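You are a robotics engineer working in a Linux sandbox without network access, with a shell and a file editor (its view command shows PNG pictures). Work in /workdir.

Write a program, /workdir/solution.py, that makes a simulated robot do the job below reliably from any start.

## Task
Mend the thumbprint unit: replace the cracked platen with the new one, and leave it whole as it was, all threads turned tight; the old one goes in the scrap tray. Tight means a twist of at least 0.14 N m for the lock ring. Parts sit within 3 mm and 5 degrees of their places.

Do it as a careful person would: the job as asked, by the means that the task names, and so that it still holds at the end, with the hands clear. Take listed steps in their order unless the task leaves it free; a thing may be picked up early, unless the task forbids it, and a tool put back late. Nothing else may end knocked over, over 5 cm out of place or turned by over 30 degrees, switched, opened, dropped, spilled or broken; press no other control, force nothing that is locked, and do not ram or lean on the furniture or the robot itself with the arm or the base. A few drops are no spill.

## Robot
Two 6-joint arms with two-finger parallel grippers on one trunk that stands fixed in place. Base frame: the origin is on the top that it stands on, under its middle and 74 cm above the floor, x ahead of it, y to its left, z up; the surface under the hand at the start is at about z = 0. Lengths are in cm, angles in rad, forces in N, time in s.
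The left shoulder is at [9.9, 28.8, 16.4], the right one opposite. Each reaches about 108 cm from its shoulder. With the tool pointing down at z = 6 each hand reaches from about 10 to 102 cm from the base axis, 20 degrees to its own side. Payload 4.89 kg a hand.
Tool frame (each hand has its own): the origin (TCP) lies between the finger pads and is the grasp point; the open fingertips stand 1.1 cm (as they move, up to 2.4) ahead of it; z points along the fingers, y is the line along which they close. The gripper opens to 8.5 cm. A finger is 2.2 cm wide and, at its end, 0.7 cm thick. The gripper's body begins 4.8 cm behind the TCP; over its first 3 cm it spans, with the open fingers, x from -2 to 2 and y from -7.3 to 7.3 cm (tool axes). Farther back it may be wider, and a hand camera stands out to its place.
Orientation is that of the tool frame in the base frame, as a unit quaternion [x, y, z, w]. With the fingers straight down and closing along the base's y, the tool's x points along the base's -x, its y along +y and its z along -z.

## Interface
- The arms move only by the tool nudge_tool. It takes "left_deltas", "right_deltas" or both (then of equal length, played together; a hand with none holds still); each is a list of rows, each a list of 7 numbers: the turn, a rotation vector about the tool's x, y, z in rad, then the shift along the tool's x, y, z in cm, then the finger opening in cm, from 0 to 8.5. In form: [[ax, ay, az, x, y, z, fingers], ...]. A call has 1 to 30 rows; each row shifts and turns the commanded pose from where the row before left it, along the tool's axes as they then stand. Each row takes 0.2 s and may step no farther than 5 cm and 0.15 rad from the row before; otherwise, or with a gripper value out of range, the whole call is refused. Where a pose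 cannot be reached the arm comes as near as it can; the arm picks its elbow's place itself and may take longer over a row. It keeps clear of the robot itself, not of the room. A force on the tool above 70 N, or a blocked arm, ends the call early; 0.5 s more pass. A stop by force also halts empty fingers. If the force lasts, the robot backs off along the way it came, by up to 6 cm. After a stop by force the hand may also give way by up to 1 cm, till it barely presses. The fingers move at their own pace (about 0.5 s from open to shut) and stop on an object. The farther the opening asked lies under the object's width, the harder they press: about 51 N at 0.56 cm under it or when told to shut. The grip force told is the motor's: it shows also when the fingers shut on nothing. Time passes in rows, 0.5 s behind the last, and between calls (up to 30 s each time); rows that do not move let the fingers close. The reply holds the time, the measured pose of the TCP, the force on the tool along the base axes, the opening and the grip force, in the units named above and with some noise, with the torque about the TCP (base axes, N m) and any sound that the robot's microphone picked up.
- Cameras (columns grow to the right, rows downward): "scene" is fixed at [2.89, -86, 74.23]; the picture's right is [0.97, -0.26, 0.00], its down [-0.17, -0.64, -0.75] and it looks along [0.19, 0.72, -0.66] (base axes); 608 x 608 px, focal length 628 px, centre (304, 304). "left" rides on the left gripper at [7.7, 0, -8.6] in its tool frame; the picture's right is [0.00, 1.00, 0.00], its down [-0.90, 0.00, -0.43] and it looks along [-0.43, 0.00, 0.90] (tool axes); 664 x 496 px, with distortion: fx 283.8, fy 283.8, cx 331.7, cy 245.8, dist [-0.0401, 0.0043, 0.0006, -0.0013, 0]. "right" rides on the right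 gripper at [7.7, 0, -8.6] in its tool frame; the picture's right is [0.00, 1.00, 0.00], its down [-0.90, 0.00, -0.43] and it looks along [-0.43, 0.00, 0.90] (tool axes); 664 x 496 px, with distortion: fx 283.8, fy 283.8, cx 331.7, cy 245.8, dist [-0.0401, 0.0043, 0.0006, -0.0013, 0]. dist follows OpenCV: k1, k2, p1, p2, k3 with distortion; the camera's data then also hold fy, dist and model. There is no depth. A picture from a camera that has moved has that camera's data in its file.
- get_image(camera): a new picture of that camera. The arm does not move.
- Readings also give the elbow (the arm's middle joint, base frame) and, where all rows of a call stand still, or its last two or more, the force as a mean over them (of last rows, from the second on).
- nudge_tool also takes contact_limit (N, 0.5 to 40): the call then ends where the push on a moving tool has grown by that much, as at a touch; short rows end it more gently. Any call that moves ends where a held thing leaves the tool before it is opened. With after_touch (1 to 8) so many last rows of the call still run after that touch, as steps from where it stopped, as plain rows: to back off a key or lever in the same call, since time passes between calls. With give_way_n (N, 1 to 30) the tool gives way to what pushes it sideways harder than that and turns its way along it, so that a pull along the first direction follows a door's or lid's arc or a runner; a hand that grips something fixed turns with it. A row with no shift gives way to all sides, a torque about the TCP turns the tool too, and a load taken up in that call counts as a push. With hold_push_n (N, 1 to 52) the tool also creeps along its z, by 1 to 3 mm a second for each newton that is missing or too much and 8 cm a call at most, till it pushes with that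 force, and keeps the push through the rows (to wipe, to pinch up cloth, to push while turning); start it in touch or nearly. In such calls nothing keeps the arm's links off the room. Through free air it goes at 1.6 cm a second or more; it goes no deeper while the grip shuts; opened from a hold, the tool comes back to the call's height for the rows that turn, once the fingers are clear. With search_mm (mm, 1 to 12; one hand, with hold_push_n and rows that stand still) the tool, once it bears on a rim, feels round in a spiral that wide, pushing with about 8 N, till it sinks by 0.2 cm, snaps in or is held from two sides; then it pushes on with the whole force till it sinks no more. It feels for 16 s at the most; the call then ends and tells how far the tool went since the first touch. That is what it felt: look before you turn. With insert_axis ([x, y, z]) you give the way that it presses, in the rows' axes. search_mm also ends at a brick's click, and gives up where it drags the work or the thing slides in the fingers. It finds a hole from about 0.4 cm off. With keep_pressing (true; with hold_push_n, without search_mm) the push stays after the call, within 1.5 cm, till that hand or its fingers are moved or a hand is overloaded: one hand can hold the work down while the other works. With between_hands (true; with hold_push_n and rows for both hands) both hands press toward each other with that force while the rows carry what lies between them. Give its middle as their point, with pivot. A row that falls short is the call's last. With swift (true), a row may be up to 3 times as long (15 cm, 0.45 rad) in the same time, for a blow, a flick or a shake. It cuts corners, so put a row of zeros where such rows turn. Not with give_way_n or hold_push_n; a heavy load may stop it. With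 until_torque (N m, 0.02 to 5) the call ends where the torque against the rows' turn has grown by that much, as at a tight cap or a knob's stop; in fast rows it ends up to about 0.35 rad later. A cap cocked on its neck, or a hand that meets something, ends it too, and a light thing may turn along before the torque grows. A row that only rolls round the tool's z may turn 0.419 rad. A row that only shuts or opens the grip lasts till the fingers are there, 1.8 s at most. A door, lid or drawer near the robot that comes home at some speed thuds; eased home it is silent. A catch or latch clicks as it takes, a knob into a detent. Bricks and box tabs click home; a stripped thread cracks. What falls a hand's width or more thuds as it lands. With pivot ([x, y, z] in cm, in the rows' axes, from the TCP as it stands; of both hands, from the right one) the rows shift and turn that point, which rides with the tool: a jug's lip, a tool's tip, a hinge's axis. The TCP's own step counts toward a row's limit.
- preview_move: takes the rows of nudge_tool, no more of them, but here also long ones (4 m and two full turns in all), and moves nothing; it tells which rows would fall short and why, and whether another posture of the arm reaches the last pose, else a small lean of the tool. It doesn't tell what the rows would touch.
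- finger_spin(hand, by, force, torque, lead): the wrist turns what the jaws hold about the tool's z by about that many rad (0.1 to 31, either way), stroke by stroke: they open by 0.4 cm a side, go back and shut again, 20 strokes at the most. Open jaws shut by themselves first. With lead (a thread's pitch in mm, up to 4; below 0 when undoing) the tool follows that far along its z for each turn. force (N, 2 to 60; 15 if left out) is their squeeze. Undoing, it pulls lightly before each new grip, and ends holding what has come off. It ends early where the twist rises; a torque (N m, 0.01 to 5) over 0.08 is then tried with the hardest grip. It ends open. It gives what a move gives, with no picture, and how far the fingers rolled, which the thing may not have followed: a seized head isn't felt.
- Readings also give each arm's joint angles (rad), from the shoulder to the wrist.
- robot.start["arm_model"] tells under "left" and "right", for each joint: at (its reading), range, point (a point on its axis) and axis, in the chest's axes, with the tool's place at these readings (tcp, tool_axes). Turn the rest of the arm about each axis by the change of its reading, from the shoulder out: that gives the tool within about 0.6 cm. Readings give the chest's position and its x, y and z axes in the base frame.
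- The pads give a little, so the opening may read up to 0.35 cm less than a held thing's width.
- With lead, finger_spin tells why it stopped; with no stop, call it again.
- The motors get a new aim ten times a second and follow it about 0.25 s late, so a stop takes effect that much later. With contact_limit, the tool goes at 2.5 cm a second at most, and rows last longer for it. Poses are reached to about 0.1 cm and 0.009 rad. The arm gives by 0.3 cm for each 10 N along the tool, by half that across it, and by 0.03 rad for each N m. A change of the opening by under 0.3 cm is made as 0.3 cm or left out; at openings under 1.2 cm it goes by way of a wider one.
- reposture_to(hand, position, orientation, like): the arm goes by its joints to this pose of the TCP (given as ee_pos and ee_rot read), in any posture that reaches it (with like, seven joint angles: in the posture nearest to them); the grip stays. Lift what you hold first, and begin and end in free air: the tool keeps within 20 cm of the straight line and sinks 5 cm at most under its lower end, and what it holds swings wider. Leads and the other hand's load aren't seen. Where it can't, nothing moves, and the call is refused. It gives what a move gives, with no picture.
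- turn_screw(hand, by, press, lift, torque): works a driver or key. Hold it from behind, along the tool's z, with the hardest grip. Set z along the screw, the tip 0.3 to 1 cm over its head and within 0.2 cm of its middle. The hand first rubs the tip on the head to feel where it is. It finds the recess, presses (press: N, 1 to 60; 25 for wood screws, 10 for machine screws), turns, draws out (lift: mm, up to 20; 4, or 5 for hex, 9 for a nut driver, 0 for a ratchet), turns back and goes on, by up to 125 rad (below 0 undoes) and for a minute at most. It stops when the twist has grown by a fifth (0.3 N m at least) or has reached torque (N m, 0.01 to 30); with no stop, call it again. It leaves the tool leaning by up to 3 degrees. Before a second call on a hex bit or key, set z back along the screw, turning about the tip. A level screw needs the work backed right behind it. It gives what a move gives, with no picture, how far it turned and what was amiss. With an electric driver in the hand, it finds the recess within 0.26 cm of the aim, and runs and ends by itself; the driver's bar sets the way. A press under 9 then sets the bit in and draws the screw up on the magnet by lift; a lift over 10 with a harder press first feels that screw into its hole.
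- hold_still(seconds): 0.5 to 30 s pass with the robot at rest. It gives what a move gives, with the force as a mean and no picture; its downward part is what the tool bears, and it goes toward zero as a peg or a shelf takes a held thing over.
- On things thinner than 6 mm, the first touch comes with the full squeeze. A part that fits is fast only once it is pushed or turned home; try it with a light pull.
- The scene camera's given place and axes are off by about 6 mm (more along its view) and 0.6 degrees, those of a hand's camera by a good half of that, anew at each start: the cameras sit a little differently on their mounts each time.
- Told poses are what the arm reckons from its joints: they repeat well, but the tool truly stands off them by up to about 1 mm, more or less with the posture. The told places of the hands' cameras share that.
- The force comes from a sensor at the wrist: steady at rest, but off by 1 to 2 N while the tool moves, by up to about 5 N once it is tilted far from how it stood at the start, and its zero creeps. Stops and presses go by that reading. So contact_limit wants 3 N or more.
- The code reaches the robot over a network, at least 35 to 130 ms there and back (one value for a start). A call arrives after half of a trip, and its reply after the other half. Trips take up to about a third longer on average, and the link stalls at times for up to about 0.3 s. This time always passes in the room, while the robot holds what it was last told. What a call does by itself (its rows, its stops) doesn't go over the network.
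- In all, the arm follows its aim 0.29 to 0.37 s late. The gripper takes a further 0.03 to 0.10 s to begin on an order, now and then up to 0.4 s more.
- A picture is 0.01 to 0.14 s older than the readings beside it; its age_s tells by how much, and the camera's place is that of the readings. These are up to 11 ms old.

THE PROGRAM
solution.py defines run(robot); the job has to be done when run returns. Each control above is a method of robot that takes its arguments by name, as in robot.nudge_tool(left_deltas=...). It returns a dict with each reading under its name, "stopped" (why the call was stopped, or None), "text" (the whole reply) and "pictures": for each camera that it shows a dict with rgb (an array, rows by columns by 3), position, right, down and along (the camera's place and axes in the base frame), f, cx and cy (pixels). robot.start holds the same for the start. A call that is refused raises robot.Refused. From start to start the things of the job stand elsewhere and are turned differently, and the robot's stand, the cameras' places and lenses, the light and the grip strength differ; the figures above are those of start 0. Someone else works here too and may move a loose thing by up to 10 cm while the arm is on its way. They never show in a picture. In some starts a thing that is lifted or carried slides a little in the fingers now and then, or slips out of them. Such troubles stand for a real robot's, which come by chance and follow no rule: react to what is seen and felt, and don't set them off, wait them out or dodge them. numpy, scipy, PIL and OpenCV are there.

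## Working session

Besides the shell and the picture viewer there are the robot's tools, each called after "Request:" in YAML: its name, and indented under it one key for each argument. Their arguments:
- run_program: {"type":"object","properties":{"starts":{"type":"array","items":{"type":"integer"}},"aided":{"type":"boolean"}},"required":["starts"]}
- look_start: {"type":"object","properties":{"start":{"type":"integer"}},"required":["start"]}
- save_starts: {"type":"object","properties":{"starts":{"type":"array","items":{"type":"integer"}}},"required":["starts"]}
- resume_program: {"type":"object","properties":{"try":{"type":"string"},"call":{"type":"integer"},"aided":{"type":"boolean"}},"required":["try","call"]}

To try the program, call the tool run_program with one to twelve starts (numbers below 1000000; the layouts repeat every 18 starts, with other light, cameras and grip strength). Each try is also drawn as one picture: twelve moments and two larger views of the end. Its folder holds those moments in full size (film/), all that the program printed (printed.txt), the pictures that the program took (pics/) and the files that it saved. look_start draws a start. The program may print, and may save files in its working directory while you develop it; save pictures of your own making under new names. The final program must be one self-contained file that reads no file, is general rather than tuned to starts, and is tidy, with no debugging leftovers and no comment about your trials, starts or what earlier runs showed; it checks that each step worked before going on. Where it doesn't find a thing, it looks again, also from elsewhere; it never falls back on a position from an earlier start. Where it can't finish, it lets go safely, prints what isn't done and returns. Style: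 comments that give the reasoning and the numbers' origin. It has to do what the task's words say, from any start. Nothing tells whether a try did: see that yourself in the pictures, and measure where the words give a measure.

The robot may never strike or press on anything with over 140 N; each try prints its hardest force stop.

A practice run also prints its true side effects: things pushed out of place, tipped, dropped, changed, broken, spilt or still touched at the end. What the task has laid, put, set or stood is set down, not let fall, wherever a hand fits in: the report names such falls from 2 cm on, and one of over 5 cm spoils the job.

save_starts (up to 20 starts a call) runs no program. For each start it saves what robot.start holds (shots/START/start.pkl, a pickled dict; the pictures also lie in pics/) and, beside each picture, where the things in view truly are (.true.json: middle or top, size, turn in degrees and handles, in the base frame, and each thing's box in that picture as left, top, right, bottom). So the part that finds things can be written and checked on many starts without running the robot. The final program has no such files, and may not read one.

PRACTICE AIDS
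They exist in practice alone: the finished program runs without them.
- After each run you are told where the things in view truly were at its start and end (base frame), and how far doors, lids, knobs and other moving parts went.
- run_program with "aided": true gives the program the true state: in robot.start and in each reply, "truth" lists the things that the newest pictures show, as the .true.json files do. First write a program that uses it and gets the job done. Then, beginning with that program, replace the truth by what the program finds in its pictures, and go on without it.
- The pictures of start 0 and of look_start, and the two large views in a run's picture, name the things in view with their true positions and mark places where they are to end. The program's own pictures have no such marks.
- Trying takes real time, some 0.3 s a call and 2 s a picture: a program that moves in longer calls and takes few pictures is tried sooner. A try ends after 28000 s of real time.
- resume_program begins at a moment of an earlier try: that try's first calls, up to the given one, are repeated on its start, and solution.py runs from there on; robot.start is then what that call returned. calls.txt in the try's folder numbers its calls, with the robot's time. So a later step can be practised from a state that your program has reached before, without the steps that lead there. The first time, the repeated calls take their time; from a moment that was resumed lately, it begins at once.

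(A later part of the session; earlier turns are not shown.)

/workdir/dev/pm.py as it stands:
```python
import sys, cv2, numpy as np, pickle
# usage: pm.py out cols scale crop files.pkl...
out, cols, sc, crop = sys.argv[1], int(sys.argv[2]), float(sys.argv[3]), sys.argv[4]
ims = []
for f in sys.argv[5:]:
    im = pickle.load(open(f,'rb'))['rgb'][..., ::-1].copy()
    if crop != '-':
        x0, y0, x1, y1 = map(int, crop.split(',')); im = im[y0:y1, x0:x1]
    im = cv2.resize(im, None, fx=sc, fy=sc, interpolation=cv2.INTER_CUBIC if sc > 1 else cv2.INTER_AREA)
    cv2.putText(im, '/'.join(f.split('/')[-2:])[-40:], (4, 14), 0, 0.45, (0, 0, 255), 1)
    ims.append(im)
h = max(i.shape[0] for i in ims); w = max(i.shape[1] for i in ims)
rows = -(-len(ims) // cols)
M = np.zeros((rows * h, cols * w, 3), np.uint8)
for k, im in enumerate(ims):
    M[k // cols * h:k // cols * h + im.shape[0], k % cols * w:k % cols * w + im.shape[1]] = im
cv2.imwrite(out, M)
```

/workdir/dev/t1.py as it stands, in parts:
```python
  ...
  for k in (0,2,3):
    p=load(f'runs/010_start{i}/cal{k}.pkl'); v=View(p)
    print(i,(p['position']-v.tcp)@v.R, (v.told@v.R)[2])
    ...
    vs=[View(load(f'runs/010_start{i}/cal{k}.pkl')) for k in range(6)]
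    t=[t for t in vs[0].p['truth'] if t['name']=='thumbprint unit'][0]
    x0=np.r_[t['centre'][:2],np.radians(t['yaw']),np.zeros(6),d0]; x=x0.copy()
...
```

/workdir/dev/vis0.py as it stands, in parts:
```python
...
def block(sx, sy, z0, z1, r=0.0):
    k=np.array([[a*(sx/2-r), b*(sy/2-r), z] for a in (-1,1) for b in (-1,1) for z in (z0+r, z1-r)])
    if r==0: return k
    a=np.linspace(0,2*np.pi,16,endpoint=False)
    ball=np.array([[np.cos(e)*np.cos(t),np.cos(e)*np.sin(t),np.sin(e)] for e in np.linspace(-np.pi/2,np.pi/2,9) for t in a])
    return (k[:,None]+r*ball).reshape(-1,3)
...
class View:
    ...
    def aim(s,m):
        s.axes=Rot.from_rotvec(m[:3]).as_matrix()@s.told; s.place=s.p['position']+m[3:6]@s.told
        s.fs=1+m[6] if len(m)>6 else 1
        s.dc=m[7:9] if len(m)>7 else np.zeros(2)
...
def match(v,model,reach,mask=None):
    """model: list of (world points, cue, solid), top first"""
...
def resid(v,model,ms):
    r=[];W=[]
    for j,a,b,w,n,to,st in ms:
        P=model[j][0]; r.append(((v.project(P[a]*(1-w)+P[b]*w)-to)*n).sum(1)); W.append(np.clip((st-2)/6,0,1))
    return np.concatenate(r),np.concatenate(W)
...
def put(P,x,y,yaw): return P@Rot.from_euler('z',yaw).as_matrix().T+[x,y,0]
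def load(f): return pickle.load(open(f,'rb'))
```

View /tmp/f5.png

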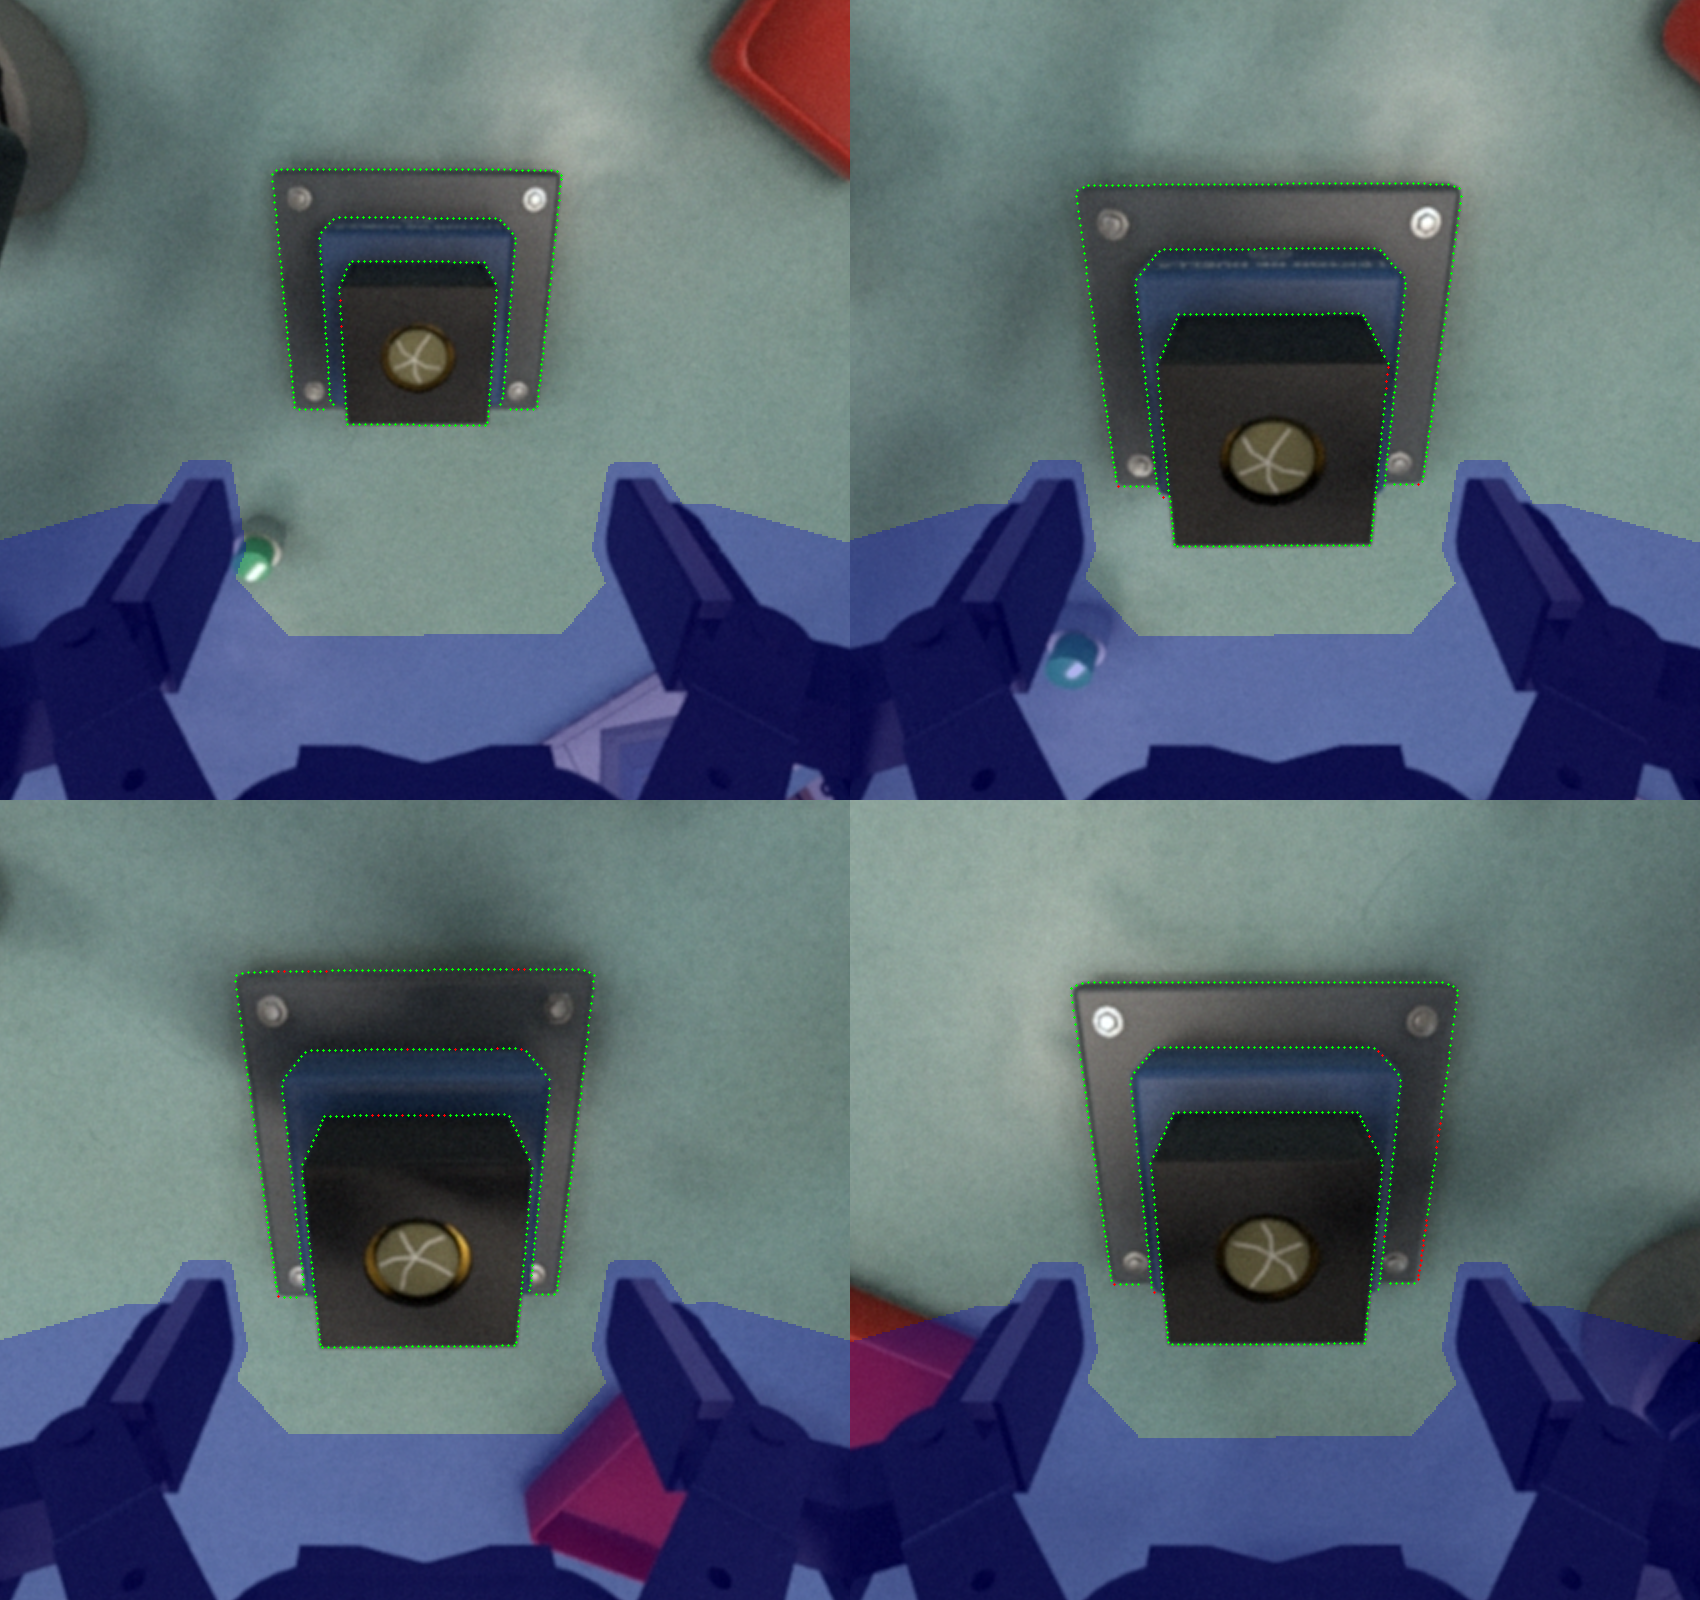

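```bash
cd /workdir && cat > dev/t3.py <<'E'
import sys; sys.path.insert(0,'dev')
from vis0 import *
np.set_printoptions(precision=3,suppress=True,linewidth=220)
DARK=(-.3,-.7,-.6); BLUE=(-1,-.2,1)
def unit(d):
    B=block(d[2],d[2],0.0,d[3],d[4]); B[:,2]=np.maximum(B[:,2],d[5])
    return [(block(d[0],d[0],d[10],d[1]),(-.5,-.6,-.8),True),(B,BLUE,True),(block(d[6],d[7],0,d[8],d[9]),DARK,True)]
d0=np.array([5.5,8.85,8.0,5.0,0.35,1.4,13,12,1.4,0.15,5.0])
mode=sys.argv[1]
D=[]
for i in range(12):
    ps=[load(f'runs/010_start{i}/cal{k}.pkl') for k in range(6)]
    vs=[View(p) for p in ps]
    if 'arm' in mode:
        for v in vs:
            a=np.radians(25.47); C=np.array([[0,1,0],[-np.cos(a),0,-np.sin(a)],[-np.sin(a),0,np.cos(a)]])
            R=(C.T@v.told).T
            v.p['position']=v.tcp+R@[7.68,0,-8.56]
    t=[t for t in vs[0].p['truth'] if t['name']=='thumbprint unit'][0]
    x0=np.r_[t['centre'][:2],np.radians(t['yaw']),np.zeros(9),d0]; x=x0.copy()
    def mod(x): return [(put(P,*x[:3]),c,s) for P,c,s in unit(x[12:])]
    pri=np.array([.006,.006,.006,.3,.3,.4, 0.02 if 'f' in mode else 1e-5]+[5 if 'c' in mode else 1e-3]*2)
    for it,reach in enumerate((10,8,5,3,2,2)):
        M=mod(x)
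        for v in vs: v.aim(x[3:12])
        ms=[match(v,M,reach) for v in vs]
        def f(x):
            M=mod(x); out=[]
            for v,m in zip(vs,ms):
                v.aim(x[3:12]); r,W=resid(v,M,m); out.append(r*W)
            return np.concatenate(out)
        r=f(x); w=1/np.sqrt(1+(r/max(.4,reach/3))**2)
        wd=np.full(11,300 if it<2 or 'D' not in mode else 3.); wd[1]=300
        g=lambda x:np.r_[f(x)*w,(x[12:]-d0)*wd,x[3:12]/pri*.7]
        x=least_squares(g,x,max_nfev=6,x_scale='jac').x
    r=f(x); D.append(x[12:])
    print(i,'d',(x-x0)[:2],np.degrees(x-x0)[2].round(1),'rot',np.degrees(x[3:6]),'t',x[6:9],'f',x[9:12],'med',np.median(abs(r)).round(3))
print(np.mean(D,0),np.std(D,0))
E
export OMP_NUM_THREADS=1 OPENBLAS_NUM_THREADS=1; (python3 dev/t3.py D > /tmp/1; python3 dev/t3.py armD >/tmp/2) & (python3 dev/t3.py Df > /tmp/3; python3 dev/t3.py Dfc >/tmp/4); wait; cat /tmp/1 /tmp/2 /tmp/3 /tmp/4
```

```text
0 d [-0.001  0.036] -0.3 rot [ 0.51  -0.183 -0.169] t [0.165 0.09  0.658] f [ 0. -0. -0.] med 0.13
1 d [-0.017  0.098] -0.5 rot [0.477 0.006 0.032] t [ 0.159 -0.366 -0.012] f [ 0. -0. -0.] med 0.146
2 d [ 0.034 -0.029] 0.2 rot [ 0.353 -0.097  0.064] t [ 0.364 -0.332 -0.531] f [-0. -0. -0.] med 0.163
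3 d [-0.027  0.071] -0.4 rot [ 0.283 -0.035  0.126] t [-0.154  0.472 -0.326] f [ 0. -0. -0.] med 0.15
4 d [ 0.012 -0.003] -0.8 rot [0.514 0.127 0.091] t [ 0.292 -0.092 -0.758] f [ 0. -0. -0.] med 0.145
5 d [0.069 0.031] 0.1 rot [ 0.456 -0.074 -0.029] t [-0.142 -0.006 -0.772] f [ 0. -0. -0.] med 0.141
6 d [-0.055  0.012] -0.1 rot [ 0.258 -0.618  0.126] t [-0.225  0.05   0.453] f [ 0. -0. -0.] med 0.177
7 d [-0.058 -0.085] -0.3 rot [ 0.135 -0.011 -0.051] t [-0.178 -0.075 -0.273] f [ 0. -0. -0.] med 0.191
8 d [ 0.017 -0.062] -0.1 rot [ 0.013 -0.025  0.067] t [0.077 0.152 0.546] f [-0. -0. -0.] med 0.223
9 d [-0.     0.014] 0.5 rot [ 0.461  0.034 -0.045] t [ 0.224  0.098 -0.681] f [ 0. -0. -0.] med 0.151
10 d [0.093 0.01 ] -0.2 rot [ 0.11  -0.057 -0.07 ] t [-0.116  0.044 -0.347] f [ 0.  0. -0.] med 0.143
11 d [ 0.076 -0.043] 0.4 rot [ 0.367 -0.423  0.386] t [ 0.088 -0.259  0.102] f [-0. -0. -0.] med 0.193
[ 5.499  8.85   8.042  5.051  0.461  1.76  13.012 11.996  1.478  0.297  5.005] [0.009 0.    0.007 0.014 0.015 0.047 0.016 0.019 0.032 0.016 0.019]
0 d [0.024 0.069] -0.2 rot [ 0.598 -0.222 -0.081] t [0.153 0.052 0.644] f [ 0. -0. -0.] med 0.131
1 d [-0.03  0.08] -0.4 rot [ 0.411 -0.027  0.154] t [ 0.136 -0.354  0.031] f [-0.  0. -0.] med 0.129
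2 d [ 0.032 -0.058] 0.2 rot [ 0.377 -0.085  0.1  ] t [ 0.374 -0.348 -0.529] f [-0.  0. -0.] med 0.146
3 d [-0.015  0.025] -0.2 rot [ 0.191 -0.003  0.252] t [-0.136  0.433 -0.25 ] f [ 0.  0. -0.] med 0.175
4 d [0.025 0.023] -0.9 rot [0.529 0.186 0.056] t [ 0.307 -0.105 -0.736] f [ 0.  0. -0.] med 0.135
5 d [0.048 0.037] 0.1 rot [ 0.332 -0.023 -0.01 ] t [-0.131  0.025 -0.732] f [-0.  0. -0.] med 0.13
6 d [-0.031 -0.017] -0.3 rot [ 0.141 -0.498 -0.046] t [-0.191  0.063  0.552] f [-0. -0. -0.] med 0.161
7 d [-0.026 -0.041] -0.4 rot [-0.016  0.041 -0.088] t [-0.168 -0.046 -0.263] f [-0. -0. -0.] med 0.151
8 d [ 0.001 -0.032] -0.2 rot [-0.015  0.021 -0.002] t [0.083 0.161 0.49 ] f [-0. -0. -0.] med 0.222
9 d [ 0.026 -0.018] 0.2 rot [ 0.385  0.148 -0.27 ] t [ 0.246  0.11  -0.645] f [ 0. -0. -0.] med 0.145
10 d [-0.055  0.01 ] -0.5 rot [ 0.191  0.027 -0.295] t [-0.094  0.05  -0.373] f [ 0. -0. -0.] med 0.153
11 d [ 0.06  -0.032] 0.2 rot [ 0.384 -0.291  0.192] t [ 0.142 -0.259  0.13 ] f [-0. -0. -0.] med 0.172
[ 5.499  8.85   8.042  5.047  0.46   1.752 13.019 11.998  1.47   0.297  5.007] [0.014 0.    0.022 0.017 0.016 0.039 0.035 0.038 0.039 0.019 0.019]
0 d [-0.001  0.036] -0.3 rot [ 0.454 -0.169 -0.194] t [0.168 0.108 0.636] f [ 0.003 -0.    -0.   ] med 0.132
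1 d [-0.017  0.098] -0.5 rot [0.461 0.006 0.034] t [ 0.159 -0.361 -0.018] f [ 0.001 -0.    -0.   ] med 0.146
2 d [ 0.034 -0.029] 0.2 rot [ 0.368 -0.099  0.067] t [ 0.364 -0.338 -0.527] f [-0.001 -0.    -0.   ] med 0.164
3 d [-0.027  0.071] -0.4 rot [ 0.239 -0.034  0.122] t [-0.154  0.487 -0.341] f [ 0.002 -0.    -0.   ] med 0.15
4 d [ 0.012 -0.003] -0.8 rot [0.491 0.128 0.088] t [ 0.293 -0.084 -0.766] f [ 0.001 -0.    -0.   ] med 0.146
5 d [0.069 0.031] 0.1 rot [ 0.439 -0.073 -0.032] t [-0.142  0.    -0.781] f [ 0.001 -0.    -0.   ] med 0.136
6 d [-0.054  0.012] -0.1 rot [ 0.216 -0.615  0.12 ] t [-0.224  0.064  0.439] f [ 0.002 -0.    -0.   ] med 0.179
7 d [-0.058 -0.085] -0.3 rot [ 0.104 -0.013 -0.045] t [-0.178 -0.065 -0.286] f [ 0.002 -0.    -0.   ] med 0.188
8 d [ 0.017 -0.062] -0.2 rot [ 0.06  -0.023  0.064] t [0.078 0.136 0.562] f [-0.003 -0.    -0.   ] med 0.224
9 d [0.    0.014] 0.5 rot [ 0.426  0.041 -0.059] t [ 0.225  0.11  -0.696] f [ 0.002 -0.    -0.   ] med 0.151
10 d [0.093 0.01 ] -0.2 rot [ 0.079 -0.058 -0.067] t [-0.116  0.055 -0.359] f [ 0.002  0.    -0.   ] med 0.141
11 d [ 0.076 -0.043] 0.4 rot [ 0.417 -0.425  0.389] t [ 0.088 -0.276  0.119] f [-0.003 -0.    -0.   ] med 0.192
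[ 5.497  8.85   8.037  5.051  0.46   1.761 13.004 11.989  1.478  0.297  5.008] [0.011 0.    0.015 0.013 0.015 0.048 0.026 0.028 0.032 0.018 0.017]
0 d [-0.001  0.037] -0.3 rot [-0.008 -0.075 -0.168] t [0.165 0.018 0.602] f [-0.005 -0.587 -3.784] med 0.125
1 d [-0.017  0.099] -0.5 rot [-0.131  0.034  0.056] t [ 0.156 -0.481 -0.076] f [-0.008 -0.205 -4.758] med 0.142
2 d [ 0.035 -0.03 ] 0.2 rot [-0.176  0.017  0.086] t [ 0.362 -0.462 -0.586] f [-0.01  -0.688 -4.491] med 0.152
3 d [-0.028  0.071] -0.3 rot [-0.298  0.141  0.186] t [-0.164  0.375 -0.39 ] f [-0.007 -1.044 -4.453] med 0.139
4 d [ 0.013 -0.003] -0.8 rot [-0.122  0.194  0.111] t [ 0.291 -0.207 -0.817] f [-0.009 -0.404 -4.882] med 0.135
5 d [0.07  0.031] 0.1 rot [-0.144  0.054  0.028] t [-0.154 -0.123 -0.831] f [-0.009 -0.82  -4.748] med 0.131
6 d [-0.055  0.011] -0.0 rot [-0.031 -0.312  0.235] t [-0.244 -0.     0.412] f [-0.003 -1.89  -2.253] med 0.174
7 d [-0.058 -0.085] -0.2 rot [-0.363  0.195  0.079] t [-0.199 -0.153 -0.325] f [-0.006 -1.376 -3.691] med 0.178
8 d [ 0.016 -0.063] -0.0 rot [-0.299  0.256  0.191] t [0.058 0.073 0.539] f [-0.009 -1.774 -2.817] med 0.216
9 d [0.001 0.013] 0.5 rot [-0.134  0.182 -0.011] t [ 0.218 -0.005 -0.748] f [-0.007 -0.894 -4.53 ] med 0.139
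10 d [0.092 0.01 ] -0.3 rot [-0.458 -0.071 -0.092] t [-0.114 -0.054 -0.406] f [-0.007  0.119 -4.323] med 0.132
11 d [ 0.076 -0.045] 0.6 rot [-0.168 -0.121  0.527] t [ 0.067 -0.379  0.078] f [-0.011 -1.896 -4.5  ] med 0.193
[ 5.56   8.85   8.131  5.033  0.451  1.714 13.183 12.155  1.439  0.295  4.986] [0.018 0.    0.02  0.013 0.016 0.049 0.034 0.04  0.029 0.017 0.016]
```

```bash
cd /workdir && sed -i 's/B=block(d\[2\],d\[2\],0.0,d\[3\],d\[4\]); B\[:,2\]=np.maximum(B\[:,2\],d\[5\])/B=block(d[2],d[2],d[5],d[3],d[4])/' dev/t3.py && export OMP_NUM_THREADS=1 OPENBLAS_NUM_THREADS=1; (python3 dev/t3.py armD > /tmp/1) & (python3 dev/t3.py armDc > /tmp/3); wait; cat /tmp/1 /tmp/3; python3 dev/pm.py /tmp/a.png 5 1.05 160,60,510,440 $(ls runs/007_start1/[g-p]*.pkl runs/008_start1/[d-m]*[tl].pkl runs/009_start1/[l-p]*.pkl | head -25)
```

```text
0 d [0.024 0.069] -0.2 rot [ 0.596 -0.22  -0.084] t [0.153 0.054 0.647] f [ 0. -0. -0.] med 0.132
1 d [-0.03  0.08] -0.4 rot [ 0.411 -0.027  0.155] t [ 0.136 -0.353  0.034] f [-0.  0. -0.] med 0.128
2 d [ 0.032 -0.058] 0.2 rot [ 0.378 -0.085  0.101] t [ 0.375 -0.348 -0.526] f [-0.  0. -0.] med 0.145
3 d [-0.014  0.025] -0.2 rot [ 0.188 -0.005  0.256] t [-0.137  0.434 -0.248] f [ 0.  0. -0.] med 0.176
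4 d [0.025 0.023] -0.9 rot [0.528 0.186 0.055] t [ 0.307 -0.105 -0.733] f [ 0.  0. -0.] med 0.133
5 d [0.048 0.037] 0.1 rot [ 0.33  -0.024 -0.011] t [-0.131  0.026 -0.728] f [-0.  0. -0.] med 0.129
6 d [-0.031 -0.017] -0.3 rot [ 0.14  -0.496 -0.05 ] t [-0.191  0.064  0.555] f [-0. -0. -0.] med 0.162
7 d [-0.026 -0.041] -0.4 rot [-0.019  0.041 -0.087] t [-0.169 -0.044 -0.259] f [-0. -0. -0.] med 0.148
8 d [ 0.001 -0.032] -0.2 rot [-0.019  0.022 -0.   ] t [0.083 0.162 0.494] f [-0. -0. -0.] med 0.224
9 d [ 0.026 -0.018] 0.2 rot [ 0.381  0.149 -0.271] t [ 0.246  0.112 -0.641] f [ 0. -0. -0.] med 0.146
10 d [-0.055  0.01 ] -0.5 rot [ 0.187  0.028 -0.295] t [-0.094  0.052 -0.369] f [ 0. -0. -0.] med 0.152
11 d [ 0.06  -0.032] 0.2 rot [ 0.384 -0.289  0.188] t [ 0.142 -0.258  0.133] f [-0. -0. -0.] med 0.172
[ 5.498  8.85   8.05   5.041  0.474  1.317 13.016 11.995  1.472  0.297  5.009] [0.014 0.    0.024 0.018 0.019 0.029 0.035 0.038 0.039 0.018 0.019]
0 d [0.024 0.07 ] -0.2 rot [ 0.077 -0.106 -0.109] t [0.157 0.018 0.574] f [-0.    -0.552 -3.238] med 0.123
1 d [-0.03  0.08] -0.4 rot [-0.012 -0.097  0.133] t [ 0.141 -0.389 -0.036] f [-0.     0.427 -2.689] med 0.127
2 d [ 0.033 -0.058] 0.2 rot [ 0.025 -0.119  0.061] t [ 0.381 -0.378 -0.585] f [-0.     0.262 -2.241] med 0.147
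3 d [-0.015  0.025] -0.3 rot [-0.21  -0.081  0.207] t [-0.129  0.402 -0.314] f [-0.     0.546 -2.54 ] med 0.172
4 d [0.026 0.023] -0.9 rot [0.004 0.116 0.041] t [ 0.31  -0.148 -0.818] f [-0.     0.39  -3.314] med 0.125
5 d [0.048 0.037] 0.1 rot [-0.059 -0.046 -0.031] t [-0.128 -0.008 -0.791] f [-0.     0.163 -2.478] med 0.123
6 d [-0.031 -0.017] -0.3 rot [-0.09  -0.405 -0.033] t [-0.195  0.048  0.521] f [-0.    -0.537 -1.438] med 0.162
7 d [-0.026 -0.041] -0.3 rot [-0.33   0.107 -0.022] t [-0.179 -0.069 -0.308] f [-0.    -0.498 -1.975] med 0.146
8 d [ 0.001 -0.032] -0.1 rot [-0.199  0.248  0.113] t [0.065 0.151 0.47 ] f [-0.    -1.481 -1.107] med 0.225
9 d [ 0.026 -0.019] 0.2 rot [-0.047  0.258 -0.268] t [ 0.246  0.076 -0.711] f [-0.    -0.59  -2.721] med 0.139
10 d [-0.055  0.011] -0.5 rot [-0.315  0.085 -0.279] t [-0.098  0.016 -0.444] f [-0.    -0.358 -3.099] med 0.143
11 d [ 0.06  -0.033] 0.3 rot [-0.011 -0.1    0.255] t [ 0.132 -0.285  0.078] f [-0.    -1.153 -2.44 ] med 0.162
[ 5.519  8.85   8.077  5.033  0.464  1.31  13.077 12.052  1.443  0.289  5.01 ] [0.017 0.    0.021 0.017 0.021 0.029 0.03  0.035 0.035 0.018 0.019]
```

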